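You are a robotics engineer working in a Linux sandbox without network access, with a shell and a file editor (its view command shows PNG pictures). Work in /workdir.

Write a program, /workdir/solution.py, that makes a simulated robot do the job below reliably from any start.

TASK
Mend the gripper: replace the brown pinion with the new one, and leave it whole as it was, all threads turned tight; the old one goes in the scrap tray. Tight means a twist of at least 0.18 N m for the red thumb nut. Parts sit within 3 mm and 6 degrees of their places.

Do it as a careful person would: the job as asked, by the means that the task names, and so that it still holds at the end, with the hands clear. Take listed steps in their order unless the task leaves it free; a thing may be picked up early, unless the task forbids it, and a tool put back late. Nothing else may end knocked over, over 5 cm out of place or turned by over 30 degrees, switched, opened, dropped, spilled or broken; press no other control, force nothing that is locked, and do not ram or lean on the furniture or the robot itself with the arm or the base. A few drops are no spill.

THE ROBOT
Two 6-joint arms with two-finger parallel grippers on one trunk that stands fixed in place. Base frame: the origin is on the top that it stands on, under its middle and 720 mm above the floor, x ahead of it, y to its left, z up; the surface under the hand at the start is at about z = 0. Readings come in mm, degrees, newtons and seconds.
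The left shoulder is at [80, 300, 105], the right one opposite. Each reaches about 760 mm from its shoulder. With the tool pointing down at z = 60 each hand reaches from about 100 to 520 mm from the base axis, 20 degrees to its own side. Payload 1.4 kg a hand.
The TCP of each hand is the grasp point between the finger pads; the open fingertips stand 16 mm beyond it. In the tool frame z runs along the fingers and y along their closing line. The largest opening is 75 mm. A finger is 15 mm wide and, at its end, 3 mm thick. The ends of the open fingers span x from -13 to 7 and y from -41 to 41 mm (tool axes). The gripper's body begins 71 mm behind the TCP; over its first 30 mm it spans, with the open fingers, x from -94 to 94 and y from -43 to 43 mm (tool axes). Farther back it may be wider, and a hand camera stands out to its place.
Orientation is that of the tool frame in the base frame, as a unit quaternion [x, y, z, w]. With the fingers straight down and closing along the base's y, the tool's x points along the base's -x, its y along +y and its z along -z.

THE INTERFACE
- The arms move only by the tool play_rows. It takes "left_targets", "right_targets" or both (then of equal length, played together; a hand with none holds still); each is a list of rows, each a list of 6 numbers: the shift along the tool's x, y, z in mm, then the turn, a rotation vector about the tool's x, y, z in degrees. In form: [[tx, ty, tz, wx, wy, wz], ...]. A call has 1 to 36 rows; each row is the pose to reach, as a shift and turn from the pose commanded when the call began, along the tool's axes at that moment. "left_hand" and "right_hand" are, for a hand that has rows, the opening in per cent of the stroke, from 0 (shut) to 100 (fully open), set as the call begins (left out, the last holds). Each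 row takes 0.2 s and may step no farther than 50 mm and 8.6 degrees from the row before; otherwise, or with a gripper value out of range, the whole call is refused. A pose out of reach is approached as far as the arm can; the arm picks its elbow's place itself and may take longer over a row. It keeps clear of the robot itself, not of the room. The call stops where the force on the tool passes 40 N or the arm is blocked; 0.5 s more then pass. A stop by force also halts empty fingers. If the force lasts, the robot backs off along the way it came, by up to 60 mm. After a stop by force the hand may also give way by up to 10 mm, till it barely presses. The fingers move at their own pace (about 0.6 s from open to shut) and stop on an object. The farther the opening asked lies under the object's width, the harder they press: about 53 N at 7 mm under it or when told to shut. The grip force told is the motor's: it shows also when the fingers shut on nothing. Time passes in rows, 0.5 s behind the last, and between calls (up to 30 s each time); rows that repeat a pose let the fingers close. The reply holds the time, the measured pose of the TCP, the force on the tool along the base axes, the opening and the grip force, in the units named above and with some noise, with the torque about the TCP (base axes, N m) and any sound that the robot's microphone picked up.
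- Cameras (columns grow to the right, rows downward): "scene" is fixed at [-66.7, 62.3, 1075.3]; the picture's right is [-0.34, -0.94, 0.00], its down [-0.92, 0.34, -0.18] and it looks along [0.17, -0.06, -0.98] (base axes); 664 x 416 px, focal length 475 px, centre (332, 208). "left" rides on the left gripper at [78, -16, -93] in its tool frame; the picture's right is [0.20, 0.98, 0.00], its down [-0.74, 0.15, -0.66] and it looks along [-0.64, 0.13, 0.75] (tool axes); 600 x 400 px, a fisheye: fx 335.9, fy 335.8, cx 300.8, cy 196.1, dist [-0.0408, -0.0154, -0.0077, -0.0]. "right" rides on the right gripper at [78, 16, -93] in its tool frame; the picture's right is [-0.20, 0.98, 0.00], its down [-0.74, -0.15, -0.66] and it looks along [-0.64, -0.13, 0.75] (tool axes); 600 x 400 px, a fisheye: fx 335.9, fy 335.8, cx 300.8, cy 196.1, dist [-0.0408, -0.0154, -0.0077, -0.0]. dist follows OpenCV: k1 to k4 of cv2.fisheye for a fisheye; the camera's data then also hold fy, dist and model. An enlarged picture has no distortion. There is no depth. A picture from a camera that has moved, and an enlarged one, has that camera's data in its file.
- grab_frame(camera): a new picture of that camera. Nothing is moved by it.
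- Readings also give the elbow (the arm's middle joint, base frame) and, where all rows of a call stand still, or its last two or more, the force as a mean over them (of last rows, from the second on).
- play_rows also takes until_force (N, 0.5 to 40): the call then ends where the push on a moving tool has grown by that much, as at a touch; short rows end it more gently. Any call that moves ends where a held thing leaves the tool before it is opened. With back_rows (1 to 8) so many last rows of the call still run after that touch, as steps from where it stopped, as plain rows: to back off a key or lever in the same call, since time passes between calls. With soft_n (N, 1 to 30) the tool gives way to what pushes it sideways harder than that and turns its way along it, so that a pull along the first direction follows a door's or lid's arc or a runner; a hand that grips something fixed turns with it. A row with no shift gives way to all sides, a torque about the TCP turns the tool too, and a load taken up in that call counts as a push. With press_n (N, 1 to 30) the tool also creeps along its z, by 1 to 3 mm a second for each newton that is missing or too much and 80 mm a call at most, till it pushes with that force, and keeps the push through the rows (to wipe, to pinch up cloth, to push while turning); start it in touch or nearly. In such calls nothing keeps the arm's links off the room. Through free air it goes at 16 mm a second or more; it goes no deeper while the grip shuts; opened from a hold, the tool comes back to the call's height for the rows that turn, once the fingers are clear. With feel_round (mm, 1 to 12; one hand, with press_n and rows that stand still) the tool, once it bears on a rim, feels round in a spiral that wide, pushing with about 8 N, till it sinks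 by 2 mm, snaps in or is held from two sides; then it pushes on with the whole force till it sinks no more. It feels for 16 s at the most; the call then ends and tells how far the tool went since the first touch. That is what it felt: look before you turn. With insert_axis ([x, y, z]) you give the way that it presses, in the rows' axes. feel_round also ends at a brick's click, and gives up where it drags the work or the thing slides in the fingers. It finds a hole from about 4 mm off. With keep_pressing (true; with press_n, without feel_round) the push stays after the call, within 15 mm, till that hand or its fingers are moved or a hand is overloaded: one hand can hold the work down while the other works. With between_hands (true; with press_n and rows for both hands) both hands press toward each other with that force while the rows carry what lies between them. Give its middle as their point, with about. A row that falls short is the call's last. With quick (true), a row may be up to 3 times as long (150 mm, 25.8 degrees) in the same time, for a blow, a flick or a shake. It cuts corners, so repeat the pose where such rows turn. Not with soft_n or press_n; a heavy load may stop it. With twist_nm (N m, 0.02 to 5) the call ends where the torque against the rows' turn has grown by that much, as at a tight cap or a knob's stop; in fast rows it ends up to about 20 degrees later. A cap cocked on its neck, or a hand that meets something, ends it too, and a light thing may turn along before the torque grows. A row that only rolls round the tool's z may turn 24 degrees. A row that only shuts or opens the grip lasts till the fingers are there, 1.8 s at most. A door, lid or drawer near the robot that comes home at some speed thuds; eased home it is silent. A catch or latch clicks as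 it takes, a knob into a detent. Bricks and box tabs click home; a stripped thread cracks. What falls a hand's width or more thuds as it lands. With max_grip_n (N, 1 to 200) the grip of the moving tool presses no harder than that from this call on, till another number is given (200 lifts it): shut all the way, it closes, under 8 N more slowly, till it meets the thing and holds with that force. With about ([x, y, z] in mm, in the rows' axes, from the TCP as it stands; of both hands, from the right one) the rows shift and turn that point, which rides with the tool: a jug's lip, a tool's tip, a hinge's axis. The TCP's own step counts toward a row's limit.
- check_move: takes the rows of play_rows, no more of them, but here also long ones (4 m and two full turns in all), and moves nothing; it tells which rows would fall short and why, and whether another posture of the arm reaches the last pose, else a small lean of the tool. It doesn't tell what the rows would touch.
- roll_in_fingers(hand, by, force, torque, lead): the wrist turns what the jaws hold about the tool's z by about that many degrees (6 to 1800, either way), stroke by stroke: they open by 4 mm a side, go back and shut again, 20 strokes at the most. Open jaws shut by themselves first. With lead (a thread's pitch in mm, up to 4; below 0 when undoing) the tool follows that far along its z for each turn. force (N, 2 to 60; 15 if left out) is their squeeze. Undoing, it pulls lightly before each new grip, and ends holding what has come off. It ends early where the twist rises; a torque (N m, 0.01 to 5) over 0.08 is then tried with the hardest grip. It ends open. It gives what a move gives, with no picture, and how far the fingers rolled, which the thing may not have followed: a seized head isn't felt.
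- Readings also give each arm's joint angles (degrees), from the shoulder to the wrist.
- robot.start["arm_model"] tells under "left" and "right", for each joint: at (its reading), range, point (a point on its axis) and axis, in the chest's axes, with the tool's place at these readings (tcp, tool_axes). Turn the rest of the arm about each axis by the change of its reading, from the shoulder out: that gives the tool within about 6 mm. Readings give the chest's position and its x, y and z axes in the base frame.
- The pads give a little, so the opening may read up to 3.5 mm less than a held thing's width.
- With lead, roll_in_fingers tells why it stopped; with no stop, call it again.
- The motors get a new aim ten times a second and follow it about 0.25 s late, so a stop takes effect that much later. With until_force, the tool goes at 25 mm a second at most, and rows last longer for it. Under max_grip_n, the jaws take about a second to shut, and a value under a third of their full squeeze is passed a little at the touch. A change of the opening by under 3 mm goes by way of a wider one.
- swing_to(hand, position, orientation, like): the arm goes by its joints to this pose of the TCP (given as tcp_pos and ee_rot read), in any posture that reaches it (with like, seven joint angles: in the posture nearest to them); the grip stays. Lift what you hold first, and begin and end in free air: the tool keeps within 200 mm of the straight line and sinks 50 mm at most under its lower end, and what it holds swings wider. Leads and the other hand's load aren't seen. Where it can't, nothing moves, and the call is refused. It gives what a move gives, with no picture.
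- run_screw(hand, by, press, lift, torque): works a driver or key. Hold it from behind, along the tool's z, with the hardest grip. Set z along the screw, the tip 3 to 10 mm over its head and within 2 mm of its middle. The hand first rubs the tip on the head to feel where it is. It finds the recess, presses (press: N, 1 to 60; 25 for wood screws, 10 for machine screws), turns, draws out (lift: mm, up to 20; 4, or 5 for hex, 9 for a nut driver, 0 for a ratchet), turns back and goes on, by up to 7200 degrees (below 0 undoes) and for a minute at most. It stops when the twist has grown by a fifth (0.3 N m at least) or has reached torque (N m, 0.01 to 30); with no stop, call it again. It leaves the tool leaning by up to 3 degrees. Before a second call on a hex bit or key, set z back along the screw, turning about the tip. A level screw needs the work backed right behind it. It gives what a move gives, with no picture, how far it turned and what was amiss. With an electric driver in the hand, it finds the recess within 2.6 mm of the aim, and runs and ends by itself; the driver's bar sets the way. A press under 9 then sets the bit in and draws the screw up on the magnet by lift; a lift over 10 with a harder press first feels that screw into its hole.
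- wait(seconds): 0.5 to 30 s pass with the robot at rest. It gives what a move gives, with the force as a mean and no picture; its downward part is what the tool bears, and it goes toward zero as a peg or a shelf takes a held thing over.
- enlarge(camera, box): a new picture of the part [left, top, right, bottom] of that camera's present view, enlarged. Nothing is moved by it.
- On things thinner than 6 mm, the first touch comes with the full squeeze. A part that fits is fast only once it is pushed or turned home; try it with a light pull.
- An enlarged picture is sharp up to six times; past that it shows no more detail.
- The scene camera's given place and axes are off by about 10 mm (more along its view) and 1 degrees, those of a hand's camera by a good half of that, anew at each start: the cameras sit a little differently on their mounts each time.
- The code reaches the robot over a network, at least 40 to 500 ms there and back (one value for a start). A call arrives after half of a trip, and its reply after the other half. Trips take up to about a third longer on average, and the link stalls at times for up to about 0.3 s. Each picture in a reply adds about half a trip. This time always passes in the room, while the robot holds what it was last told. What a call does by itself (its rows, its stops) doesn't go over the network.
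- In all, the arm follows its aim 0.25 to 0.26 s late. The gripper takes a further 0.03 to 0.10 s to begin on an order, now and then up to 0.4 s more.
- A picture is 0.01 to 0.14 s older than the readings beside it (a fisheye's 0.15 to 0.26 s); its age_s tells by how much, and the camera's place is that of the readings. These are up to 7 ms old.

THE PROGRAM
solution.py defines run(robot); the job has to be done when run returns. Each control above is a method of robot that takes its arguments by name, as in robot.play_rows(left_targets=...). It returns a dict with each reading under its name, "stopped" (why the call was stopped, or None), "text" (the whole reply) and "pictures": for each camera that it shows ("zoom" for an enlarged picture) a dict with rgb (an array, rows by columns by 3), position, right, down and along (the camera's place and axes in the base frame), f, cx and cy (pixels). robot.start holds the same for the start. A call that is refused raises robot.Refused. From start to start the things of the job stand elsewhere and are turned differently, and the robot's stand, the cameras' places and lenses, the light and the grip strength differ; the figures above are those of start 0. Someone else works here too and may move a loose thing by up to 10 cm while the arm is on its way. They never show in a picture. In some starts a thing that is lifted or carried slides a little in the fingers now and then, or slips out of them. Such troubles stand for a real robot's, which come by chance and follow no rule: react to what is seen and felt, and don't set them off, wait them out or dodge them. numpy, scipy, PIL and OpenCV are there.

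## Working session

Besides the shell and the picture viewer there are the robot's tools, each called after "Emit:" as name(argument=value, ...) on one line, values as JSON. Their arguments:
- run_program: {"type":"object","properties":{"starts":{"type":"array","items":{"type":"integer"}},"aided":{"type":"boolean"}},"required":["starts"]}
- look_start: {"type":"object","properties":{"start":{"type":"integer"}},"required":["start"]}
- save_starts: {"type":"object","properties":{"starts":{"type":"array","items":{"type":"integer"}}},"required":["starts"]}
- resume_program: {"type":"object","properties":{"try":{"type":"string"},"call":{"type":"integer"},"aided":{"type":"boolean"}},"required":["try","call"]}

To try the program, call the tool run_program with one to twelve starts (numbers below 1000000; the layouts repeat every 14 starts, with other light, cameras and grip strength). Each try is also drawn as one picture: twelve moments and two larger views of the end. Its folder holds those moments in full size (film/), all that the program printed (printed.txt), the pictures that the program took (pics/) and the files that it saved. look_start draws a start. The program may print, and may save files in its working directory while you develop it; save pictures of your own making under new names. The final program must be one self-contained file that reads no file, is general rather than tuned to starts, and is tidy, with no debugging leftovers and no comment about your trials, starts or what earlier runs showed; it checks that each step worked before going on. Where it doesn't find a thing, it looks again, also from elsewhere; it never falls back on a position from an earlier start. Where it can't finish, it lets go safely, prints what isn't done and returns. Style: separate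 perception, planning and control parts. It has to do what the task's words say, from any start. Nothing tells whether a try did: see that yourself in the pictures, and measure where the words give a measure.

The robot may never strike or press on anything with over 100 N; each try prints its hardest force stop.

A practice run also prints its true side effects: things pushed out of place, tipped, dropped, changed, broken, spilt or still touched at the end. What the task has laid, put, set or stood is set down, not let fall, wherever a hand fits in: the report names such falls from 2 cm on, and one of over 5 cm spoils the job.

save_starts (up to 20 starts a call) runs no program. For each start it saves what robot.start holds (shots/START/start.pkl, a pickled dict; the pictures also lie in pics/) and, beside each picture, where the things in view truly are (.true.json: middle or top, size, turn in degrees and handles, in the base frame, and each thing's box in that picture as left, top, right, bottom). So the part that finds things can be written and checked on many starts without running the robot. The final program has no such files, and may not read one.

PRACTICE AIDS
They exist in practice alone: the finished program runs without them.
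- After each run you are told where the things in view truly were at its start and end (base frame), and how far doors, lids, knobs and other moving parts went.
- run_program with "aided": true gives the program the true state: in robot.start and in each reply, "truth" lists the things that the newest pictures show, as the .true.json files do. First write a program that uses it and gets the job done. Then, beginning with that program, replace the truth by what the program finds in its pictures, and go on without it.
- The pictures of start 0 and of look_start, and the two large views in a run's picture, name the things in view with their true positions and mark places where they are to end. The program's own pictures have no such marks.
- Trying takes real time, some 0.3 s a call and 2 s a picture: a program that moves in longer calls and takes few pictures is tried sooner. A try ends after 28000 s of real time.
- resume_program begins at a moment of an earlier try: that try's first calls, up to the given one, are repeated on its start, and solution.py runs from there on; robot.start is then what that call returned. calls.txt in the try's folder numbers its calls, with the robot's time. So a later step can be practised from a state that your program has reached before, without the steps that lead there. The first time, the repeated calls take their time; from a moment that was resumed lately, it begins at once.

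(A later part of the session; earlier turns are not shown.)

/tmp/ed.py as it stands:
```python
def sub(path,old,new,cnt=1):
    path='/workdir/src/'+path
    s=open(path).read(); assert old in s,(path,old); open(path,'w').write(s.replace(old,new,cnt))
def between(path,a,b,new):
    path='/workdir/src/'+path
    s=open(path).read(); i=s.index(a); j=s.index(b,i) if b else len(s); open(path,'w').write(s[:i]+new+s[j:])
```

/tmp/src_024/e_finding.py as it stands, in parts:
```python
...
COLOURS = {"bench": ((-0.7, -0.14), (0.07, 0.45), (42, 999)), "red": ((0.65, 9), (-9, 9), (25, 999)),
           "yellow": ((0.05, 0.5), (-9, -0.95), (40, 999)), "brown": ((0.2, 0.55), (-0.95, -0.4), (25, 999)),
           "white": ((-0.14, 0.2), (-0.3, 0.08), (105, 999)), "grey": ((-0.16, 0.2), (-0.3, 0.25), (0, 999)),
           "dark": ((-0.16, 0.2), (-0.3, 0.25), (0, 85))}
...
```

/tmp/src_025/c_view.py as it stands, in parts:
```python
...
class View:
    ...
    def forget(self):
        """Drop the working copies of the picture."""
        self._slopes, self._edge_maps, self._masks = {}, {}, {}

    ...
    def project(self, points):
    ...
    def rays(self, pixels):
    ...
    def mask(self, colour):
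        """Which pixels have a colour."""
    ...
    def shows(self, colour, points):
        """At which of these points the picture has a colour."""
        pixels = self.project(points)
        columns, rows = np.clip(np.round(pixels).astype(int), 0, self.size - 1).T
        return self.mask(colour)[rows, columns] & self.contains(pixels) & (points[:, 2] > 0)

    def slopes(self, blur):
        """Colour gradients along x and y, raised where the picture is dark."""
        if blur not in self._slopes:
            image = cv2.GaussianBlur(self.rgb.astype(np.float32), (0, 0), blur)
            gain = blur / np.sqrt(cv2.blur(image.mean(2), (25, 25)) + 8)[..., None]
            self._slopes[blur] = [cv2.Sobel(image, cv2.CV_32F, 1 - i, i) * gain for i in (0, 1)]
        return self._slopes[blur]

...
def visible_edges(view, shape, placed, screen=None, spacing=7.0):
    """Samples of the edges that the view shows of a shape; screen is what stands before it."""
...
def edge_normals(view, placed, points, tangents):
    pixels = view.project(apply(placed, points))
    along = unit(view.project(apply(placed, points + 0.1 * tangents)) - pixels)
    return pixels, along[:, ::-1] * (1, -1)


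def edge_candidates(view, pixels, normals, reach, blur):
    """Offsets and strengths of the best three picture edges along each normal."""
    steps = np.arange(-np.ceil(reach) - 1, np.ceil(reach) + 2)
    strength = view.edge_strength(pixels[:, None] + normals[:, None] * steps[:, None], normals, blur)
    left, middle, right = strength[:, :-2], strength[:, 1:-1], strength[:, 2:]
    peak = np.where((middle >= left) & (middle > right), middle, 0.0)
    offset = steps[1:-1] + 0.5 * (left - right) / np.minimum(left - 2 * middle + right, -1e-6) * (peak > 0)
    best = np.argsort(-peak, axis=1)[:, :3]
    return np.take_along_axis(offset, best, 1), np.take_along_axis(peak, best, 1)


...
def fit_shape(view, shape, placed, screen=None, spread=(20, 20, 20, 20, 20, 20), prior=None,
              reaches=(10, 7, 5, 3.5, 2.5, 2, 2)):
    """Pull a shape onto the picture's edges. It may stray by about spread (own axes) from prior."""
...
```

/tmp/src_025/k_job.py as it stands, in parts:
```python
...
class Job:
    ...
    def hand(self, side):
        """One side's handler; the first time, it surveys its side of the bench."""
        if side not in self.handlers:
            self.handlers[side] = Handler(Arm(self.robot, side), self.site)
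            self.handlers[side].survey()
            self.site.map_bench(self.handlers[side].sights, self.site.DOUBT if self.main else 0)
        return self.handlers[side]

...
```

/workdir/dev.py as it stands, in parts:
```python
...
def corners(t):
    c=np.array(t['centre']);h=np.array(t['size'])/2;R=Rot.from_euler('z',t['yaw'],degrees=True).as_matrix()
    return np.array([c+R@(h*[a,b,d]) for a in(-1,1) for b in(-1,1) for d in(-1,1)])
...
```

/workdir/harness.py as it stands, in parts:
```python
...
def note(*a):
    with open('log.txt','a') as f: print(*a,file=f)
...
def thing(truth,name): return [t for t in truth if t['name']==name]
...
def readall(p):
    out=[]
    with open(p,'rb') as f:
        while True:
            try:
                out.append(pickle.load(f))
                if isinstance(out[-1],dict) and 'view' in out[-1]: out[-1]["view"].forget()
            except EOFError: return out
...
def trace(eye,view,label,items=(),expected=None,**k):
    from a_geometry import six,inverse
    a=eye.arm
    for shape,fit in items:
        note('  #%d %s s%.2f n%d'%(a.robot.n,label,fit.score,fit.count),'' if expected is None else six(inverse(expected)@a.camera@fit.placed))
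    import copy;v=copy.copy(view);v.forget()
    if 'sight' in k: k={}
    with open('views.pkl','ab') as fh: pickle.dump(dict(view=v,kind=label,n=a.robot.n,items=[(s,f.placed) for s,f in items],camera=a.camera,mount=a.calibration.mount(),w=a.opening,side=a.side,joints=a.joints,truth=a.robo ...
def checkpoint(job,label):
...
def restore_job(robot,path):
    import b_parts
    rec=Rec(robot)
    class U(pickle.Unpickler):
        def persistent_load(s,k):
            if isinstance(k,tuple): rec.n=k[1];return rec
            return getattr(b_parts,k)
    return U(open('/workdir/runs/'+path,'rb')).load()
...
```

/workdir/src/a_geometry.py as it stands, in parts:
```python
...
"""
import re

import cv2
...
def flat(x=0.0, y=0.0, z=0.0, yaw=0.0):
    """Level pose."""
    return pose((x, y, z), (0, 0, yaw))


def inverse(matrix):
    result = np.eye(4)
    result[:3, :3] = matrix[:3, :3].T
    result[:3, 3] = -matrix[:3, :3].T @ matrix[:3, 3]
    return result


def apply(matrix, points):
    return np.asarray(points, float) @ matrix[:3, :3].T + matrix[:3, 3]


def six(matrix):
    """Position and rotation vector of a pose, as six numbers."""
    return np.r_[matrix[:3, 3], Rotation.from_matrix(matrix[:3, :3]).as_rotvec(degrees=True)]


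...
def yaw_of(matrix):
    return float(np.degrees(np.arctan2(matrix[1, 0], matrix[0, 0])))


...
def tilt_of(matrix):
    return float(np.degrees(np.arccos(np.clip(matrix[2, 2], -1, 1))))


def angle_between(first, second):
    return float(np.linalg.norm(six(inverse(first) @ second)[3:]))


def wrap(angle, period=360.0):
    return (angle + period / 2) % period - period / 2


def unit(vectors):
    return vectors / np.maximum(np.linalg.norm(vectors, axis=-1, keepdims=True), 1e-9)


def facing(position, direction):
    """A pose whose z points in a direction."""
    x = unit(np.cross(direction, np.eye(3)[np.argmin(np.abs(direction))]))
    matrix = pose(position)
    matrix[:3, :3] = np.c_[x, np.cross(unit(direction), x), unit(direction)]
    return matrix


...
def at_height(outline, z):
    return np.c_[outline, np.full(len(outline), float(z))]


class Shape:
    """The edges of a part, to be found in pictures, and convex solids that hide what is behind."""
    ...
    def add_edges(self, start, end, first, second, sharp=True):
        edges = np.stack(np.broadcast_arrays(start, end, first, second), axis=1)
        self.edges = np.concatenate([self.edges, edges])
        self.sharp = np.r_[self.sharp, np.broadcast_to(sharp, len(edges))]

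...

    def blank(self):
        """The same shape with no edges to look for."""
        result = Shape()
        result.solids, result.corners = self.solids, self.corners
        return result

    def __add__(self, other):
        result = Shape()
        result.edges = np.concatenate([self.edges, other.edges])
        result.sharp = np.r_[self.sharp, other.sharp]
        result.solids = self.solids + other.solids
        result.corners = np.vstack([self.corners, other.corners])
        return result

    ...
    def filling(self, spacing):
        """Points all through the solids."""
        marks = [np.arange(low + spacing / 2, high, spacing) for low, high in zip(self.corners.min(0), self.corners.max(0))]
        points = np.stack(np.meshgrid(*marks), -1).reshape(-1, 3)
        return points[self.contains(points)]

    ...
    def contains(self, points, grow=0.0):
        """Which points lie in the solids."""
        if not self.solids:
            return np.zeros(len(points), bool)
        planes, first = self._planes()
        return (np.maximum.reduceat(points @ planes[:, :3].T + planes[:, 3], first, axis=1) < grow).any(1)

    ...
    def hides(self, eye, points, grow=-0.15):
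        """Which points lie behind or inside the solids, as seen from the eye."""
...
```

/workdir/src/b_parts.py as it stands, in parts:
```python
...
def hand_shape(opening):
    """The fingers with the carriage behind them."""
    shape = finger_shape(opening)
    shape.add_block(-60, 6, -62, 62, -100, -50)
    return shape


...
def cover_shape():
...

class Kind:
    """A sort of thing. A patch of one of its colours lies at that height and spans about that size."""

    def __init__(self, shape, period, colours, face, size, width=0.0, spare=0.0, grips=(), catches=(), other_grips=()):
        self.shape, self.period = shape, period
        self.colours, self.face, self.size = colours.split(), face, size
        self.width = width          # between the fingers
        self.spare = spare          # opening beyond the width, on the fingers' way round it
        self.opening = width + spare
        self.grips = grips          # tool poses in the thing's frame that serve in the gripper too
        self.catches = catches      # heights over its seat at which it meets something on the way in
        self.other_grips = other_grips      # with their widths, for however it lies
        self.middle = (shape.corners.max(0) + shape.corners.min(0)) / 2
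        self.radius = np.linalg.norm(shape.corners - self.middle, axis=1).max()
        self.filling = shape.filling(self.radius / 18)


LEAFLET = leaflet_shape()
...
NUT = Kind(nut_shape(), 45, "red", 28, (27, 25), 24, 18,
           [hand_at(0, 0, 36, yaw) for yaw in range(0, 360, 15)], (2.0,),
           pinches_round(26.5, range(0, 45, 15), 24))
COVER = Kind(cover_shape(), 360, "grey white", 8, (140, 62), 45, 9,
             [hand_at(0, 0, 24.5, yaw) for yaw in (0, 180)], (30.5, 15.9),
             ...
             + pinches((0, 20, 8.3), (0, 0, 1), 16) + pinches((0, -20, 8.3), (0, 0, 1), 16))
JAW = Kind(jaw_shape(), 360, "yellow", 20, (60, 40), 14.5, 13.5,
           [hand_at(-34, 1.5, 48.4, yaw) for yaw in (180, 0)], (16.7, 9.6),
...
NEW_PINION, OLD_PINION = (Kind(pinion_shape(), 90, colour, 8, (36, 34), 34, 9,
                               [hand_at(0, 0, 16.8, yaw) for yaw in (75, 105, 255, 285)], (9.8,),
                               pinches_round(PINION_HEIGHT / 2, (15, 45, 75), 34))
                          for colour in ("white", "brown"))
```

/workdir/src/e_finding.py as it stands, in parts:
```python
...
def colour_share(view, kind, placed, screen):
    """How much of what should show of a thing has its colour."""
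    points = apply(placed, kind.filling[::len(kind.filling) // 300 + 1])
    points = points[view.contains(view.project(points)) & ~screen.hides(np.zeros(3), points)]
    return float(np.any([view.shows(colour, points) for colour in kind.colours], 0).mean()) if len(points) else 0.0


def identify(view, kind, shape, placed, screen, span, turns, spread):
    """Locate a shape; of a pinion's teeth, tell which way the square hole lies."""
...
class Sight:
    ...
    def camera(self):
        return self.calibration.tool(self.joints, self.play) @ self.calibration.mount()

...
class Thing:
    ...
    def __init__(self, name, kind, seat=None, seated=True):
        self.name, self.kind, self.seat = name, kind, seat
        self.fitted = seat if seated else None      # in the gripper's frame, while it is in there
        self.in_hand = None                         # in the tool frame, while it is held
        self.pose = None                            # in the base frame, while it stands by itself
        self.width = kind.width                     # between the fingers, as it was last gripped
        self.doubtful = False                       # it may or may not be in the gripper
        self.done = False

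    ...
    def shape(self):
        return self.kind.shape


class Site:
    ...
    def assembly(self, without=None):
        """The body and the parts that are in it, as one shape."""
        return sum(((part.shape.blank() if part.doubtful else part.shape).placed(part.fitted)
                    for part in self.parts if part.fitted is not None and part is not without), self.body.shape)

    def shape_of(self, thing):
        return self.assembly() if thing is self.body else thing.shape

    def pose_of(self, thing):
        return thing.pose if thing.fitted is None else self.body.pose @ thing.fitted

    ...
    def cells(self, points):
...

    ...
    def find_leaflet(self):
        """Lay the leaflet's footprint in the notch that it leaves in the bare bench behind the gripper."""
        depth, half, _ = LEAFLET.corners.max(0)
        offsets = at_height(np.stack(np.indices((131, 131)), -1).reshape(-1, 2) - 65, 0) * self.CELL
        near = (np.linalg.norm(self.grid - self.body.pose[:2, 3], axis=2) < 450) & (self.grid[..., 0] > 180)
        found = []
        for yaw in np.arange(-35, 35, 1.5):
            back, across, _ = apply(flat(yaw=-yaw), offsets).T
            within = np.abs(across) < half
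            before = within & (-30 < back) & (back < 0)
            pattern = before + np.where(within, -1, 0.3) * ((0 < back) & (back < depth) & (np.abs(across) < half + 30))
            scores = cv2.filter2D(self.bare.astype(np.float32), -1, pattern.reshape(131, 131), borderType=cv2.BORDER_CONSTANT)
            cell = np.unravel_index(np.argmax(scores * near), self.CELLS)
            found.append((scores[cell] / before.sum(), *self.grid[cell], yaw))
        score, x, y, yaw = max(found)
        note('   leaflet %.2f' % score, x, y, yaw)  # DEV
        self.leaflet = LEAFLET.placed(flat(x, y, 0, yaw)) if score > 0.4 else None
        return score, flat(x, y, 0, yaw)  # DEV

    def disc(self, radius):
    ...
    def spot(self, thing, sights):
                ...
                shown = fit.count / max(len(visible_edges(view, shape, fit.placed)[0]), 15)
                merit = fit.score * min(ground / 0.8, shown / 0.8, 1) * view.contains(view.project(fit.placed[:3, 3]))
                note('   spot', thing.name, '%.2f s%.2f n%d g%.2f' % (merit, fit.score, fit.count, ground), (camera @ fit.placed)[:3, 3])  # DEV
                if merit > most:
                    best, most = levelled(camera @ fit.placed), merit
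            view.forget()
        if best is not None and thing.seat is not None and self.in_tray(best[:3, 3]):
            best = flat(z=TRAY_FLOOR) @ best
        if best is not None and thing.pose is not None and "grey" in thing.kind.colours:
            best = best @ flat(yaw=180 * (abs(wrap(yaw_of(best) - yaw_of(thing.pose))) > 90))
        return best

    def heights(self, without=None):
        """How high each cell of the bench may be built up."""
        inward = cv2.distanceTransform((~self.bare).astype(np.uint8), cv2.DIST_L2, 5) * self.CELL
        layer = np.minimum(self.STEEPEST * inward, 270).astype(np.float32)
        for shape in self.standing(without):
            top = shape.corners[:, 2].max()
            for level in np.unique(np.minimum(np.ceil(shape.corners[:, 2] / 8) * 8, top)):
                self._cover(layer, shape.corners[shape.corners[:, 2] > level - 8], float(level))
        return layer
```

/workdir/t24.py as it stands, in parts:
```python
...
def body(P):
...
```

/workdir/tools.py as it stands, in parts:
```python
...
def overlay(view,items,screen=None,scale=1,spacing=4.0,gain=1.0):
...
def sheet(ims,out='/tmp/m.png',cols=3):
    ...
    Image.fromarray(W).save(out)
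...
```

```bash
cd /workdir && cat > /tmp/e4.py <<'EOF'
import sys; sys.path.insert(0,'/tmp')
from ed import *
f='a_geometry.py'
between(f,'    def blank(self)','    def __add__','')
f='b_parts.py'
sub(f,'''class Kind:
    """A sort of thing. A patch of one of its colours lies at that height and spans about that size."""

    def __init__(self, shape, period, colours, face, size, width=0.0, spare=0.0, grips=(), catches=(), other_grips=()):
        self.shape, self.period = shape, period
''','''class Kind:
    """A sort of thing. A patch of one of its colours lies at that height and spans about that size."""

    def __init__(self, shape, period, colours, face, size, width=0.0, spare=0.0, grips=(), catches=(), other_grips=()):
        self.shape, self.period = shape, period     # it looks the same after a turn by its period
''')
sub(f,'COVER = Kind(cover_shape(), 360,','COVER = Kind(cover_shape(), 180,')
sub(f,'''        self.filling = shape.filling(self.radius / 18)
''','''        self.filling = np.random.default_rng(0).permutation(shape.filling(self.radius / 18))[:2000]

    def nearest(self, placed, other):
        """Of the poses that look like the first, the one that is turned least from the other."""
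        return min((placed @ flat(yaw=turn) for turn in range(0, 360, self.period)),
                   key=lambda turned: angle_between(turned, other))
''')
f='e_finding.py'
sub(f,"kind.filling[::len(kind.filling) // 300 + 1]","kind.filling[:300]")
sub(f,"""        self.doubtful = False                       # it may or may not be in the gripper
""","")
between(f,"        return sum(((part.shape.blank()","    def shape_of","""        return sum((part.shape.placed(part.fitted) for part in self.parts
                    if part.fitted is not None and part is not without), self.body.shape)

""")
sub(f,"""        if best is not None and thing.pose is not None and "grey" in thing.kind.colours:
            best = best @ flat(yaw=180 * (abs(wrap(yaw_of(best) - yaw_of(thing.pose))) > 90))
        return best
""","""        return best if best is None or thing.pose is None else thing.kind.nearest(best, thing.pose)
""")
sub(f,"""        self.leaflet = LEAFLET.placed(flat(x, y, 0, yaw)) if score > 0.4 else None
        return score, flat(x, y, 0, yaw)  # DEV
""","""        self.leaflet = flat(x, y, 0, yaw) @ flat(-6) if score > 0.5 else None
""")
sub(f,"""        layer = np.minimum(self.STEEPEST * inward, 270).astype(np.float32)
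""","""        if self.leaflet is not None:
            back, across, _ = apply(inverse(self.leaflet), at_height(self.grid.reshape(-1, 2), 0)).T
            depth, half, _ = LEAFLET.corners.max(0) + 10
            inward = np.maximum(inward, (back * (back < depth) * (np.abs(across) < half)).reshape(self.CELLS))
        layer = np.minimum(self.STEEPEST * inward, 270).astype(np.float32)
""")
open('/workdir/src/'+f,'a').write('''

class Traces:
    """What a picture shows of a part that may lie anyhow. Points and poses are in the camera's frame."""

    TURNS = Rotation.random(4000, random_state=1).as_matrix().astype(np.float32)

    def __init__(self, site, part, view, camera, hand):
        self.site, self.kind, self.view, self.camera, self.hand = site, part.kind, view, camera, hand
        others = [(thing.kind.colours, thing.shape.placed(site.pose_of(thing))) for thing in (site.body, site.tray, *site.parts)
                  if thing is not part and (thing.pose is not None or thing.fitted is not None)]
        if site.leaflet is not None:
            others.append((COLOURS, LEAFLET.placed(site.leaflet)))
        self.alike = {colour: sum((shape for colours, shape in others if colour in colours), Shape()).placed(inverse(camera))
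                      for colour in part.kind.colours}

    def evidence(self, points):
        """For each point, how much the picture speaks for (up to 1) or against (down to -1) the part's being before it."""
        view, eye = self.view, np.zeros(3)
        drop = np.minimum(points @ self.camera[2, :3], -1e-3)
        ground = points * (-self.camera[2, 3] / drop)[:, None]
        values = np.where(view.shows("bench", points), -1.0, -0.3)
        for colour, alike in self.alike.items():
            own = view.shows(colour, points)
            own[own] = True
            news = self.site.bare[self.site.cells(apply(self.camera, ground[own]))] & ~alike.hides(eye, ground[own], 3.0)
            values[own] = np.maximum(values[own], news)
        return values * (view.contains(view.project(points)) & ~self.hand.hides(eye, points, 1.5))

    def place(self, last, reach):
        """Where, within reach of its last place, the most of the part shows: a level pose; None if too little does."""
        site, kind = self.site, self.kind
        near = np.linalg.norm(site.grid - last[:2, 3], axis=2) < reach + kind.radius
        found = np.zeros(site.CELLS, np.float32)
        found[near] = self.evidence(apply(inverse(self.camera), at_height(site.grid[near], kind.middle[2]))) > 0
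        found = cv2.morphologyEx(found, cv2.MORPH_OPEN, np.ones((2, 2), np.uint8))
        density = cv2.GaussianBlur(found, (0, 0), 0.6 * kind.radius / site.CELL)
        cell = np.unravel_index(np.argmax(density), site.CELLS)
        note('   traces %.2f' % density[cell], site.grid[cell])  # DEV
        return flat(*site.grid[cell]) if density[cell] > 0.1 else None

    def outlines(self, middle, turns, cells):
        """For each turn, where near middle the part's outline covers the most evidence, and how much that is."""
        kind, frame, far = self.kind, facing(middle, middle), np.linalg.norm(middle)
        cell, half, shift = kind.radius / cells, int(1.2 * cells), 10
        side = 2 * half + 1
        marks = (np.stack(np.indices((side + 2 * shift,) * 2), -1).reshape(-1, 2) - half - shift) * cell
        field = self.evidence(apply(frame, at_height(marks, 0))).reshape(side + 2 * shift, -1)
        windows = np.lib.stride_tricks.sliding_window_view(field.astype(np.float32), (side, side)).reshape(-1, side * side)
        points, scores = (kind.filling - kind.middle).astype(np.float32), []
        for some in np.array_split(frame[:3, :3].T.astype(np.float32) @ turns, len(turns) // 200 + 1):
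            x, y, z = (some @ points.T).transpose(1, 0, 2)
            row, column = (np.clip(np.rint(u * far / (far + z) / cell), -half, half).astype(int) + half for u in (x, y))
            covered = np.zeros((len(some), side * side), np.float32)
            np.put_along_axis(covered, row * side + column, 1, 1)
            scores.append(covered @ windows.T)
        scores = np.vstack(scores)
        shifts = (np.stack(np.unravel_index(scores.argmax(1), (2 * shift + 1,) * 2), 1) - shift) * cell
        poses = np.tile(np.eye(4), (len(turns), 1, 1))
        poses[:, :3, :3], poses[:, :3, 3] = turns, apply(frame, at_height(shifts, 0)) - turns @ kind.middle
        return poses, scores.max(1) * cell ** 2

    def guesses(self, middle, most=14):
        """Poses that are unlike each other and worth a fit, for the part's middle at about that place."""
        turns = self.TURNS
        if self.kind in (OLD_PINION, NEW_PINION):   # either face may count as the top
            turns = turns[turns[:, :, 2] @ middle < 0]
        poses, scores = self.outlines(middle, turns, 12)
        found = []
        for placed in poses[np.argsort(-scores)[:150]]:
            if len(found) < most and all(angle_between(self.kind.nearest(placed, other), other) > 22 for other in found):
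                found.append(placed)
        return found

    def fit(self, guesses, screen):
        """The best fit from these guesses, by its edges and its colour."""
        view, kind = self.view, self.kind

        def merit(fit):
            return fit.score * min(fit.count / 40, colour_share(view, kind, fit.placed, screen) / 0.7, 1)

        fits = [fit_shape(view, kind.shape, guess, screen, (12, 12, 12, 15, 15, 15), reaches=(20, 14, 10, 7, 5, 3.5, 2.5))
                for guess in guesses]
        fits = [identify(view, kind, kind.shape, fit.placed, screen, 3, (-15, 0, 15), (6, 6, 6, 8, 8, 8))
                for fit in sorted(fits, key=merit)[-3:]]
        return max(fits, key=merit)
''')
sub(f,"            own[own] = True\n","")
EOF
python /tmp/e4.py; for r in 23 25 27; do echo R$r; grep -n '!!' runs/025_start$r/log.txt | head -4 | cut -c1-330; ls runs/025_start$r | grep st | tr '\n' ' '; done
```

```text
R23
213:!! setback put in the new pinion | the arm stopped (out of reach) | body 121,-475,31 y-165; pini 147,-311,5 y115; jaw 244,-360,24 y-158; jaw 269,-440,24 y-174; cove 2,-579,8 y118; nut 139,-578,16 y127; nut 214,-565,16 y-174; pini 70,-159,9 y-45; tray 69,-160,14 y150
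464:!! setback put in the thumb nut | the nut got tight before it was down | body 121,-475,31 y-165; pini 121,-475,33 y103; jaw 135,-482,52 y-165; jaw 107,-467,52 y15; cove 121,-474,53 y-165; nut 139,-578,16 y127; nut 65,-490,69 y120; pini 70,-159,9 y-45; tray 69,-160,14 y150
488:!! setback put in the thumb nut | the fingers missed the nut | body 15,-513,31 y-3; pini 15,-512,33 y-95; jaw 4,-501,52 y-4; jaw 26,-524,52 y177; cove 16,-513,53 y-4; nut 92,-628,11 y-110 t76; nut 73,-516,69 y-80; pini 70,-159,9 y-45; tray 69,-160,14 y150
560:!! setback put in the thumb nut | the thumb nut can't be pinned down | body 16,-512,31 y-3; pini 16,-512,33 y-96; jaw 4,-500,52 y-3; jaw 26,-524,52 y177; cove 16,-513,53 y-3; nut 92,-628,11 y-110 t76; nut 73,-516,69 y-80; pini 70,-159,9 y-45; tray 69,-160,14 y150
st0.pkl st1020.pkl st1046.pkl st1157.pkl st1186.pkl st1312.pkl st1341.pkl st172.pkl st260.pkl st293.pkl st325.pkl st353.pkl st385.pkl st389.pkl st394.pkl st444.pkl st485.pkl st524.pkl st587.pkl st628.pkl st759.pkl st762.pkl st781.pkl st80.pkl st818.pkl st916.pkl st926.pkl R25
403:!! setback put in the thumb nut | the fingers missed the nut | body 204,217,31 y-92; pini 204,217,33 y-92; jaw 216,229,52 y-92; jaw 193,205,52 y87; cove 204,217,53 y-92; nut 303,175,16 y178; nut 152,271,11 y159 t76; tray 156,456,14 y-113
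503:!! setback put in the thumb nut | a pose was out of reach | body 204,217,31 y-92; pini 204,217,33 y-92; jaw 216,229,52 y-92; jaw 193,205,52 y87; cove 204,217,53 y-92; nut 303,175,16 y178; nut 152,271,11 y159 t76; pini 155,456,9 y-8; tray 156,456,14 y-113
593:!! setback put in the thumb nut | the thumb nut is out of reach | body 204,217,31 y-92; pini 204,217,33 y-92; jaw 216,229,52 y-92; jaw 193,205,52 y87; cove 204,217,53 y-92; nut 303,175,16 y178; nut 152,271,11 y159 t76; pini 155,456,9 y-8; tray 156,456,14 y-113
595:!! setback put in the thumb nut | the thumb nut's seat is out of reach | body 204,217,31 y-92; pini 204,217,33 y-92; jaw 216,229,52 y-92; jaw 193,205,52 y87; cove 204,217,53 y-92; nut 303,175,16 y178; nut 152,271,11 y159 t76; pini 155,456,9 y-8; tray 156,456,14 y-113
st0.pkl st151.pkl st242.pkl st273.pkl st306.pkl st336.pkl st369.pkl st423.pkl st461.pkl st526.pkl st54.pkl st571.pkl st58.pkl st609.pkl st654.pkl st731.pkl st736.pkl st847.pkl R27
186:!! setback take out the cover | the arm stopped (stopped in row 9 (left hand): the held thing left the tool; the commanded pose is now the measured one) | body 271,195,31 y-66; pini 79,114,5 y-91; jaw 277,210,52 y-66; jaw 266,179,52 y114; cove 240,75,24 y-72 t37; nut 230,47,12 y-147 t90; nut 184,139,16 y-117; pini 271,195,33
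379:!! setback put in the cover | the cover can't be pinned down | body 271,195,31 y-66; pini 271,195,33 y-66; jaw 276,211,52 y-66; jaw 266,179,52 y114; cove 240,75,24 y-72 t37; nut 230,47,12 y-147 t90; nut 184,139,16 y-117; tray 287,425,14 y-120
457:!! setback put in the cover | the cover can't be pinned down | body 271,195,31 y-66; pini 271,195,33 y-66; jaw 276,211,52 y-66; jaw 266,179,52 y114; cove 240,75,24 y-72 t37; nut 230,47,12 y-147 t90; nut 184,139,16 y-117; tray 287,425,14 y-120
552:!! setback put in the cover | the cover can't be pinned down | body 271,195,31 y-66; pini 271,195,33 y-66; jaw 276,211,52 y-66; jaw 266,179,52 y114; cove 240,75,24 y-72 t37; nut 230,47,12 y-147 t90; nut 184,139,16 y-117; tray 287,425,14 y-120
st0.pkl st145.pkl st233.pkl st253.pkl st273.pkl st303.pkl st333.pkl st365.pkl st400.pkl st441.pkl st476.pkl st511.pkl st526.pkl st53.pkl st559.pkl st574.pkl st621.pkl st636.pkl st658.pkl st670.pkl st703.pkl st718.pkl st742.pkl st757.pkl 
```

```bash
cd /workdir && python - <<'EOF'
import sys; sys.path.insert(0,'/tmp')
from ed import *
sub('b_parts.py','''        self.colours, self.face''','''        self.turns = range(0, 360, period)
        self.colours, self.face''')
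sub('b_parts.py','''JAW = Kind(''','''COVER.turns = [0]   # it goes back the way round that it was
JAW = Kind(''')
EOF
for r in "23 488" "25 403" "27 186"; do set -- $r; echo R$1; tail -n +$2 runs/025_start$1/log.txt | grep -E '^  #[0-9]+ close (thumb|cover)' | cut -c1-80 | head -12; done
```

```text
R23
  #795 close thumb nut s0.25 n58 [-2.76 -0.19 -0.18 -0.6   0.15 12.82]
  #823 close thumb nut s0.13 n58 [-0.41  1.16  0.18  0.05  0.1  -6.43]
  #835 close thumb nut s0.10 n148 [ 0.01 11.37  0.4   0.02  0.17 -4.04]
  #850 close thumb nut s0.27 n25 [ 4.12  6.12  0.23 -0.01  0.05 30.82]
  #879 close thumb nut s0.00 n0 [ 0.  0. -0.  0.  0.  0.]
  #908 close thumb nut s0.00 n0 [0. 0. 0. 0. 0. 0.]
  #922 close thumb nut s0.12 n100 [12.6  -0.01 -0.76 -0.21 -0.34 28.01]
  #931 close thumb nut s0.03 n171 [ 10.17 -14.35  -0.29   0.13  -0.31  -0.46]
  #946 close thumb nut s0.18 n189 [-2.56  4.25 -2.79 -0.2  -1.03 17.96]
  #974 close thumb nut s0.00 n0 [0. 0. 0. 0. 0. 0.]
  #1003 close thumb nut s0.00 n0 [0. 0. 0. 0. 0. 0.]
  #1012 close thumb nut s0.04 n173 [  8.79 -13.92   0.14  -0.26  -0.35  18.34]
R25
  #618 close thumb nut s0.00 n0 [0. 0. 0. 0. 0. 0.]
  #714 close thumb nut s0.34 n67 [-27.44  27.02  -1.35   0.17   0.42  13.41]
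  #718 close thumb nut s0.89 n127 [16.28 10.14 -0.45  3.07 -1.29  5.51]
  #721 close thumb nut s0.86 n141 [-1.67 -0.22  1.16  0.26 -0.09 -0.17]
  #724 close thumb nut s0.90 n123 [-0.48 -0.94  0.39  0.27 -0.18 44.45]
  #727 close thumb nut s0.85 n145 [ 1.54  3.45 -0.02  0.44 -0.48  0.5 ]
  #731 close thumb nut s0.77 n187 [ 0.93 -2.66  1.88  0.58  0.25 -0.28]
  #736 close thumb nut s0.84 n146 [ 1.68  1.06 -0.07 -0.16 -0.3   0.17]
  #748 close thumb nut s0.07 n174 [-2.9  10.64 -2.33  0.01 -0.17 28.21]
  #795 close thumb nut s0.17 n181 [-4.42  1.74 -1.16  0.66 -0.13 25.49]
R27
  #260 close cover s0.02 n399 [ 0.55 -0.09  0.53  0.05 -0.02  0.59]
  #483 close cover s0.40 n471 [ 2.99  6.03 -1.93  0.27  0.1  -0.6 ]
  #487 close cover s0.43 n398 [ -2.06 -10.78  -5.86   3.46  -0.     0.34]
  #491 close cover s0.33 n447 [-2.03  1.9   2.19  2.66 -0.07  0.27]
  #506 close cover s0.40 n460 [-0.1   6.42 -1.78  0.34 -0.19  0.14]
  #510 close cover s0.31 n438 [-5.87 -3.87  2.59  1.97  0.15  0.19]
  #516 close cover s0.37 n403 [-5.61 -2.82  0.62  0.57 -0.41 -0.02]
  #531 close cover s0.42 n454 [-1.63  7.76 -2.49  0.41 -0.1   0.27]
  #535 close cover s0.34 n416 [  0.38 -10.19  -1.39   4.57   0.15   0.18]
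  #550 close cover s0.44 n461 [-0.67  5.91 -0.97  0.42 -0.03  0.2 ]
  #554 close cover s0.39 n455 [-1.67 -0.71  1.67 -0.03 -0.07  0.17]
  #558 close cover s0.43 n463 [-0.78  0.13  1.49  0.28 -0.07  0.22]
```

```bash
cd /workdir && cat > t29.py <<'EOF'
"any-pose fits on stored views that show a tilted part"
from harness import *
from tools import *
from k_job import *
import glob
R=type('R',(),{'start':{},'Refused':Exception})()
ims=[]
for run,st,lo,most in (('025_start23',781,781,4),('025_start25',609,609,4),('025_start27',273,250,8)):
    job=restore_job(R,run+'/st%d.pkl'%st);s=job.site;s.find_leaflet();k=0
    B=None;seen=[]
    for d in readall(f'runs/{run}/views.pkl'):
        if d['n']<lo or d['kind']=='sweep' or k>=most: continue
        for t in d['truth']:
            if t.get('tilt',0)>20 and t['name'] in('red thumb nut','slotted cover'):
                v=d['view'];cam=d['camera'];p=apply(inverse(cam),t['centre'])
                if not v.contains(v.project(p),60) or p[2]<0 or any(np.linalg.norm(cam[:3,3]-c)<25 and nm==t['name'] for c,nm in seen): continue
                seen.append((cam[:3,3],t['name']))
                part=s.cover if 'cover' in t['name'] else min(s.nuts,key=lambda n:np.linalg.norm((s.pose_of(n) if n.in_hand is None else np.eye(4))[:2,3]-t['centre'][:2]))
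                hand=hand_shape(d['w']).placed(inverse(d['mount']));t0=time.time()
                T=Traces(s,part,v,cam,hand);pl=T.place(flat(*t['centre'][:2]),100)
                if pl is None: print(run,d['n'],'no place');continue
                g=T.guesses(apply(inverse(cam)@pl,(0,0,part.kind.middle[2])));t1=time.time()
                f=T.fit(g,hand);P=cam@f.placed
                print(run,d['n'],t['name'],t['centre'],t['tilt'],'| s%.2f n%d c%.2f'%(f.score,f.count,colour_share(v,part.kind,f.placed,hand)),apply(P,part.kind.middle),'tilt %.0f low %.1f'%(tilt_of(P),apply(P,part.shape.corners)[:,2].min()),'%.1f+%.1fs'%(t1-t0,time.time()-t1))
                im=overlay(v,[(part.shape,f.placed),(part.shape,g[0])][:1],hand,gain=1.4);kk=300/max(im.shape[:2]);ims.append(cv2.resize(im,None,fx=kk,fy=kk,interpolation=cv2.INTER_AREA));k+=1
sheet(ims,cols=4)
EOF
python t29.py
```

```text
025_start23 792 red thumb nut [92.0, -628.0, 11.0] 76 | s0.33 n45 c0.97 [ 105.32 -543.2    20.53] tilt 101 low 6.1 0.6+0.5s
025_start23 946 red thumb nut [92.0, -628.0, 11.0] 76 | s0.26 n171 c0.68 [ 105.48 -626.01   13.65] tilt 141 low -6.1 0.5+0.7s
025_start23 1023 red thumb nut [92.0, -628.0, 11.0] 76 | s0.28 n143 c0.71 [ 104.74 -621.87   22.88] tilt 155 low 3.6 0.5+0.6s
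025_start25 708 red thumb nut [152.0, 271.0, 11.0] 76 | s0.40 n36 c0.98 [173.97 362.87  22.45] tilt 103 low 7.2 0.4+0.4s
025_start25 795 red thumb nut [152.0, 271.0, 11.0] 76 | s0.26 n115 c0.95 [140.48 260.11  -1.25] tilt 31 low -18.7 0.5+0.7s
025_start27 260 red thumb nut [230.0, 47.0, 12.0] 90 | s0.28 n45 c0.38 [242.74  30.59  15.42] tilt 63 low 1.6 0.4+0.5s
025_start27 483 slotted cover [240.0, 75.0, 24.0] 37 | s0.72 n356 c0.82 [235.29  90.04  29.01] tilt 141 low 8.0 0.2+1.6s
025_start27 483 no place
025_start27 516 slotted cover [240.0, 75.0, 24.0] 37 | s0.72 n397 c0.83 [246.65  76.44  23.67] tilt 37 low -0.3 0.2+1.1s
025_start27 516 no place
```

View /tmp/m.png

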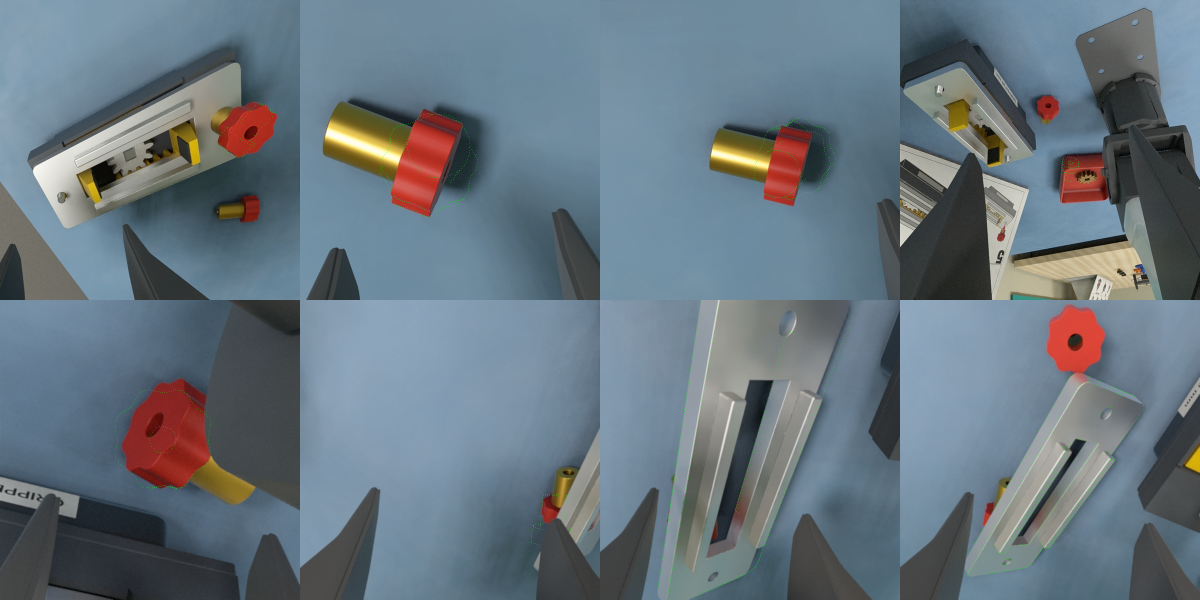

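```bash
cd /workdir && python - <<'EOF'
import sys; sys.path.insert(0,'/tmp')
from ed import *
sub('b_parts.py','''        self.width = width          # between''','''        self.tints = self.colours   # all that may show on it
        self.width = width          # between''')
sub('b_parts.py','''COVER = Kind(''','''NUT.tints = ["red", "yellow", "brown"]
COVER = Kind(''')
f='e_finding.py'
sub(f,"for colour in kind.colours], 0).mean())","for colour in kind.tints], 0).mean())")
sub(f,"others = [(thing.kind.colours,","others = [(thing.kind.tints,")
sub(f,"for colour in part.kind.colours}","for colour in part.kind.tints}")
sub(f,"if self.kind in (OLD_PINION, NEW_PINION):   # either face may count as the top","if self.kind not in (NUT, JAW):     # of a flat part, the face that shows is taken for the top")
EOF
python t29.py
```

```text
025_start23 792 red thumb nut [92.0, -628.0, 11.0] 76 | s0.33 n45 c0.97 [ 105.32 -543.2    20.53] tilt 101 low 6.1 0.6+0.6s
025_start23 946 red thumb nut [92.0, -628.0, 11.0] 76 | s0.76 n174 c0.85 [  94.35 -626.98    7.39] tilt 76 low -3.5 0.5+0.7s
025_start23 1023 red thumb nut [92.0, -628.0, 11.0] 76 | s0.72 n151 c0.90 [  94.61 -624.88   11.35] tilt 78 low 0.7 0.4+0.6s
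025_start25 708 red thumb nut [152.0, 271.0, 11.0] 76 | s0.40 n36 c0.98 [173.97 362.87  22.45] tilt 103 low 7.2 0.4+0.3s
025_start25 795 red thumb nut [152.0, 271.0, 11.0] 76 | s0.70 n182 c0.84 [135.74 268.79   9.44] tilt 76 low -1.6 0.5+0.7s
025_start27 260 red thumb nut [230.0, 47.0, 12.0] 90 | s0.51 n66 c0.47 [238.79  47.36  12.11] tilt 89 low 0.5 0.6+0.5s
025_start27 483 slotted cover [240.0, 75.0, 24.0] 37 | s0.42 n456 c0.81 [242.61  83.03   5.72] tilt 42 low -19.9 0.2+1.6s
025_start27 483 no place
025_start27 516 slotted cover [240.0, 75.0, 24.0] 37 | s0.72 n397 c0.83 [246.65  76.44  23.67] tilt 37 low -0.3 0.2+1.2s
025_start27 516 no place
```

```bash
cd /workdir && cat > t30.py <<'EOF'
from harness import *
from tools import *
from k_job import *
R=type('R',(),{'start':{},'Refused':Exception})()
job=restore_job(R,'025_start27/st273.pkl');s=job.site;s.find_leaflet();part=s.cover
D=[d for d in readall('runs/025_start27/views.pkl') if d['kind']=='close cover' and d['n']>480]
def go(d,z,ref=None):
    v=d['view'];cam=d['camera'];hand=hand_shape(d['w']).placed(inverse(d['mount']))
    T=Traces(s,part,v,cam,hand);pl=T.place(flat(240,75),100)
    g=T.guesses(apply(inverse(cam)@pl,(0,0,z)));f=T.fit(g,hand);P=cam@f.placed
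    if ref is not None:
        e=[six(inverse(ref)@COVER.nearest(cam@x,ref)) for x in g];k=np.argmin([np.linalg.norm(x) for x in e])
        print(d['n'],z,'s%.2f'%f.score,six(inverse(ref)@COVER.nearest(P,ref)),'best guess',k,e[k],'from truth %.2f'%fit_shape(v,part.shape,inverse(cam)@ref,hand).score)
    return P
ref=go([d for d in D if d['n']==516][0],8)
for d in D[:7]:
    for z in (8,25): go(d,z,ref)
EOF
python t30.py
```

```text
483 8 s0.42 [ -7.6    8.9  -15.17  -5.1   -0.12  -0.24] best guess 5 [-11.09   6.55 -14.62  -7.05  -4.96  -3.92] from truth 0.63
483 25 s0.49 [  4.33 -10.87  17.32 115.77  -0.33  -0.04] best guess 6 [-0.74 -8.35  0.49  1.08 10.13  1.57] from truth 0.63
487 8 s0.43 [-19.38   8.72  -8.96  -5.05  -1.32  -0.98] best guess 0 [-0.51  8.59 -9.4  15.11 -0.88 -0.83] from truth 0.57
487 25 s0.42 [-32.    -0.71   0.1   -1.1   -3.63  -2.11] best guess 0 [-2.67 -5.66  4.52 -8.2  14.23 17.15] from truth 0.57
491 8 s0.41 [ 2.92  7.9  -7.96 16.37 -0.59 -0.51] best guess 0 [-0.55  8.57 -9.25 15.09 -0.8  -0.33] from truth 0.64
491 25 s0.45 [-34.83  -1.31   0.5   -0.69  -0.52  -0.36] best guess 0 [-2.69 -5.7   4.67 -8.29 14.21 17.65] from truth 0.64
506 8 s0.44 [-11.09   2.74  -9.85  -9.24  -0.56  -0.48] best guess 5 [-11.2    6.56 -14.65  -7.05  -4.46  -3.98] from truth 0.63
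506 25 s0.46 [  5.83  -9.49  15.46 115.47  -0.32  -0.02] best guess 5 [-13.3   -2.52  -1.11   1.12  10.62   1.48] from truth 0.63
510 8 s0.43 [-18.06   9.86 -10.42  -4.31  -1.29  -0.95] best guess 0 [-0.55  8.54 -9.34 15.21 -0.85 -0.85] from truth 0.63
510 25 s0.43 [-38.4   -0.91  -0.09  -0.88  -2.12  -1.32] best guess 9 [-8.42 -2.91  1.89  5.32 13.62  2.85] from truth 0.63
516 8 s0.72 [ 0.  0.  0. -0. -0. -0.] best guess 0 [ 1.36 11.94 -8.1   9.12 -2.04 -4.5 ] from truth 0.72
516 25 s0.65 [ 0.61  3.21 -2.4   0.82  0.4   0.44] best guess 0 [-1.45 -5.09 -2.01 -7.2   7.13  5.19] from truth 0.72
531 8 s0.42 [-14.74  13.29 -11.43  17.83  -0.16  -0.06] best guess 5 [-11.2    6.61 -14.69  -6.95  -4.43  -4.1 ] from truth 0.63
531 25 s0.50 [  4.08 -10.78  16.81 116.09  -0.48   0.12] best guess 12 [-18.39  -2.62  -3.96  -5.87   7.55 -10.21] from truth 0.63
```

```bash
cd /workdir && python - <<'EOF'
import sys; sys.path.insert(0,'/tmp')
from ed import *
sub('a_geometry.py','import re\n','import copy\nimport re\n')
f='c_view.py'
sub(f,'''    def slopes(self, blur):''','''    def stencil(self, colours):
        """The same view, showing only where the picture has these colours and where the bench's."""
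        layers = np.any([self.mask(colour) for colour in colours], 0), self.mask("bench"), self.mask("bench")
        result = copy.copy(self)
        result.rgb = np.dstack(layers).astype(np.uint8) * 40 + 100
        result.forget()
        return result

    def slopes(self, blur):''')
sub(f,'''def edge_candidates(''','''def contour(view, shape, placed, screen):
    """The edges at which a shape stands out against what is behind it, as a shape of their own."""
    _, _, points, tangents = visible_edges(view, shape, placed, screen)
    pixels, normals = edge_normals(view, placed, points, tangents)
    eye = inverse(placed)[:3, 3]
    sides = [shape.hides(eye, apply(inverse(placed), 1000 * view.rays(pixels + normals * gap))) for gap in (-5, 5)]
    points, tangents = points[sides[0] != sides[1]], tangents[sides[0] != sides[1]]
    half = tangents * 3.5 * np.linalg.norm(eye) / view.focal[0]
    result = Shape()
    result.add_edges(points - half, points + half, unit(eye - points), unit(eye - points))
    result.corners = shape.corners
    return result


def edge_candidates(''')
f='e_finding.py'
sub(f,'''        fits = [fit_shape(view, kind.shape, guess, screen, (12, 12, 12, 15, 15, 15), reaches=(20, 14, 10, 7, 5, 3.5, 2.5))
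                for guess in guesses]
''','''        stencil, fits = view.stencil(kind.tints), []
        for placed in guesses:
            for reaches in ((40, 25), (16, 10, 7)):
                placed = fit_shape(stencil, contour(view, kind.shape, placed, screen), placed, None, (25,) * 6, None, reaches).placed
            fits.append(fit_shape(view, kind.shape, placed, screen, (8,) * 6))
''')
EOF
python t30.py; python t29.py
```

```text
483 8 s0.39 [ 13.22 -13.43 -11.52 -75.95   1.24  -0.05] best guess 5 [ 11.16  -6.4  -14.53   7.1    4.93  -3.87] from truth 0.63
483 25 s0.38 [37.78  0.12 -0.77  0.94  8.87 -6.78] best guess 6 [  0.79   8.48   0.58  -1.03 -10.16   1.6 ] from truth 0.63
487 8 s0.57 [ 0.18  1.55  1.21  1.71 -0.38  0.4 ] best guess 0 [  0.58  -8.45  -9.32 -15.05   0.84  -0.79] from truth 0.57
487 25 s0.57 [ 0.18  1.56  1.22  1.71 -0.37  0.39] best guess 0 [  2.72   5.79   4.61   8.25 -14.27  17.19] from truth 0.57
491 8 s0.64 [-0.26  1.24  0.49  0.56 -0.17  0.22] best guess 0 [  0.62  -8.44  -9.18 -15.04   0.76  -0.29] from truth 0.64
491 25 s0.64 [-0.26  1.24  0.49  0.56 -0.17  0.22] best guess 0 [  2.74   5.83   4.76   8.34 -14.25  17.68] from truth 0.64
506 8 s0.46 [  5.    -6.58 -17.88  13.55   0.29  -0.25] best guess 5 [ 11.27  -6.41 -14.56   7.1    4.43  -3.93] from truth 0.64
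506 25 s0.49 [29.64  0.62 -0.66  0.95  1.82 -1.33] best guess 5 [ 13.36   2.66  -1.01  -1.06 -10.66   1.51] from truth 0.64
510 8 s0.63 [ 0.17  1.26  0.41  1.08 -0.32  0.36] best guess 0 [  0.62  -8.4   -9.26 -15.15   0.81  -0.81] from truth 0.62
510 25 s0.43 [31.99  0.88 -0.19  0.78  3.5  -2.21] best guess 9 [  8.48   3.04   1.99  -5.26 -13.66   2.89] from truth 0.62
516 8 s0.72 [ 0.  0.  0. -0.  0.  0.] best guess 0 [ -1.29 -11.8   -8.02  -9.07   2.    -4.46] from truth 0.71
516 25 s0.72 [ 0.02  0.05  0.03  0.02 -0.02  0.01] best guess 0 [ 1.5   5.22 -1.91  7.26 -7.16  5.23] from truth 0.71
531 8 s0.43 [  7.61  -6.36 -17.66  13.7    1.05  -1.04] best guess 5 [ 11.27  -6.46 -14.6    7.     4.4   -4.05] from truth 0.63
531 25 s0.41 [ 32.09 -13.91 -12.39 -76.32   1.52   0.02] best guess 12 [ 18.45   2.76  -3.86   5.92  -7.58 -10.17] from truth 0.63
025_start23 792 red thumb nut [92.0, -628.0, 11.0] 76 | s0.31 n46 c0.95 [ 103.38 -546.22   16.79] tilt 29 low -0.7 0.6+0.6s
025_start23 946 red thumb nut [92.0, -628.0, 11.0] 76 | s0.76 n174 c0.85 [  94.35 -626.98    7.39] tilt 76 low -3.5 0.4+0.7s
025_start23 1023 red thumb nut [92.0, -628.0, 11.0] 76 | s0.74 n149 c0.88 [  94.62 -624.96   11.2 ] tilt 78 low 0.6 0.4+0.6s
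025_start25 708 red thumb nut [152.0, 271.0, 11.0] 76 | s0.40 n35 c0.92 [172.88 360.97  17.64] tilt 121 low -0.5 0.3+0.4s
025_start25 795 red thumb nut [152.0, 271.0, 11.0] 76 | s0.69 n182 c0.83 [135.76 268.79   9.4 ] tilt 76 low -1.7 0.5+0.7s
025_start27 260 red thumb nut [230.0, 47.0, 12.0] 90 | s0.50 n66 c0.46 [238.58  47.48  12.49] tilt 89 low 0.8 0.5+0.5s
025_start27 483 slotted cover [240.0, 75.0, 24.0] 37 | s0.45 n454 c0.68 [241.    80.85   3.97] tilt 51 low -24.0 0.1+1.5s
025_start27 483 no place
025_start27 516 slotted cover [240.0, 75.0, 24.0] 37 | s0.72 n396 c0.86 [246.69  76.42  23.57] tilt 37 low -0.3 0.1+1.2s
025_start27 516 no place
```

```bash
cd /workdir && cat > /tmp/v.py <<'EOF'
import sys;sys.path.insert(0,'/workdir')
from harness import *
from tools import *
from k_job import *
D={d['n']:d for d in readall('runs/025_start27/views.pkl') if d['kind']=='close cover'}
ims=[]
for n in (483,487,516):
    v=D[n]['view'];ims.append(v.rgb)
for n in (483,487,516):
    v=D[n]['view'];ims.append((np.dstack([v.mask('white'),v.mask('grey'),v.mask('bench')])*200).astype(np.uint8))
sheet([cv2.resize(i,None,fx=330/max(i.shape),fy=330/max(i.shape),interpolation=cv2.INTER_AREA) for i in ims],cols=3)
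EOF
python /tmp/v.py
```

```text
(no output)
```

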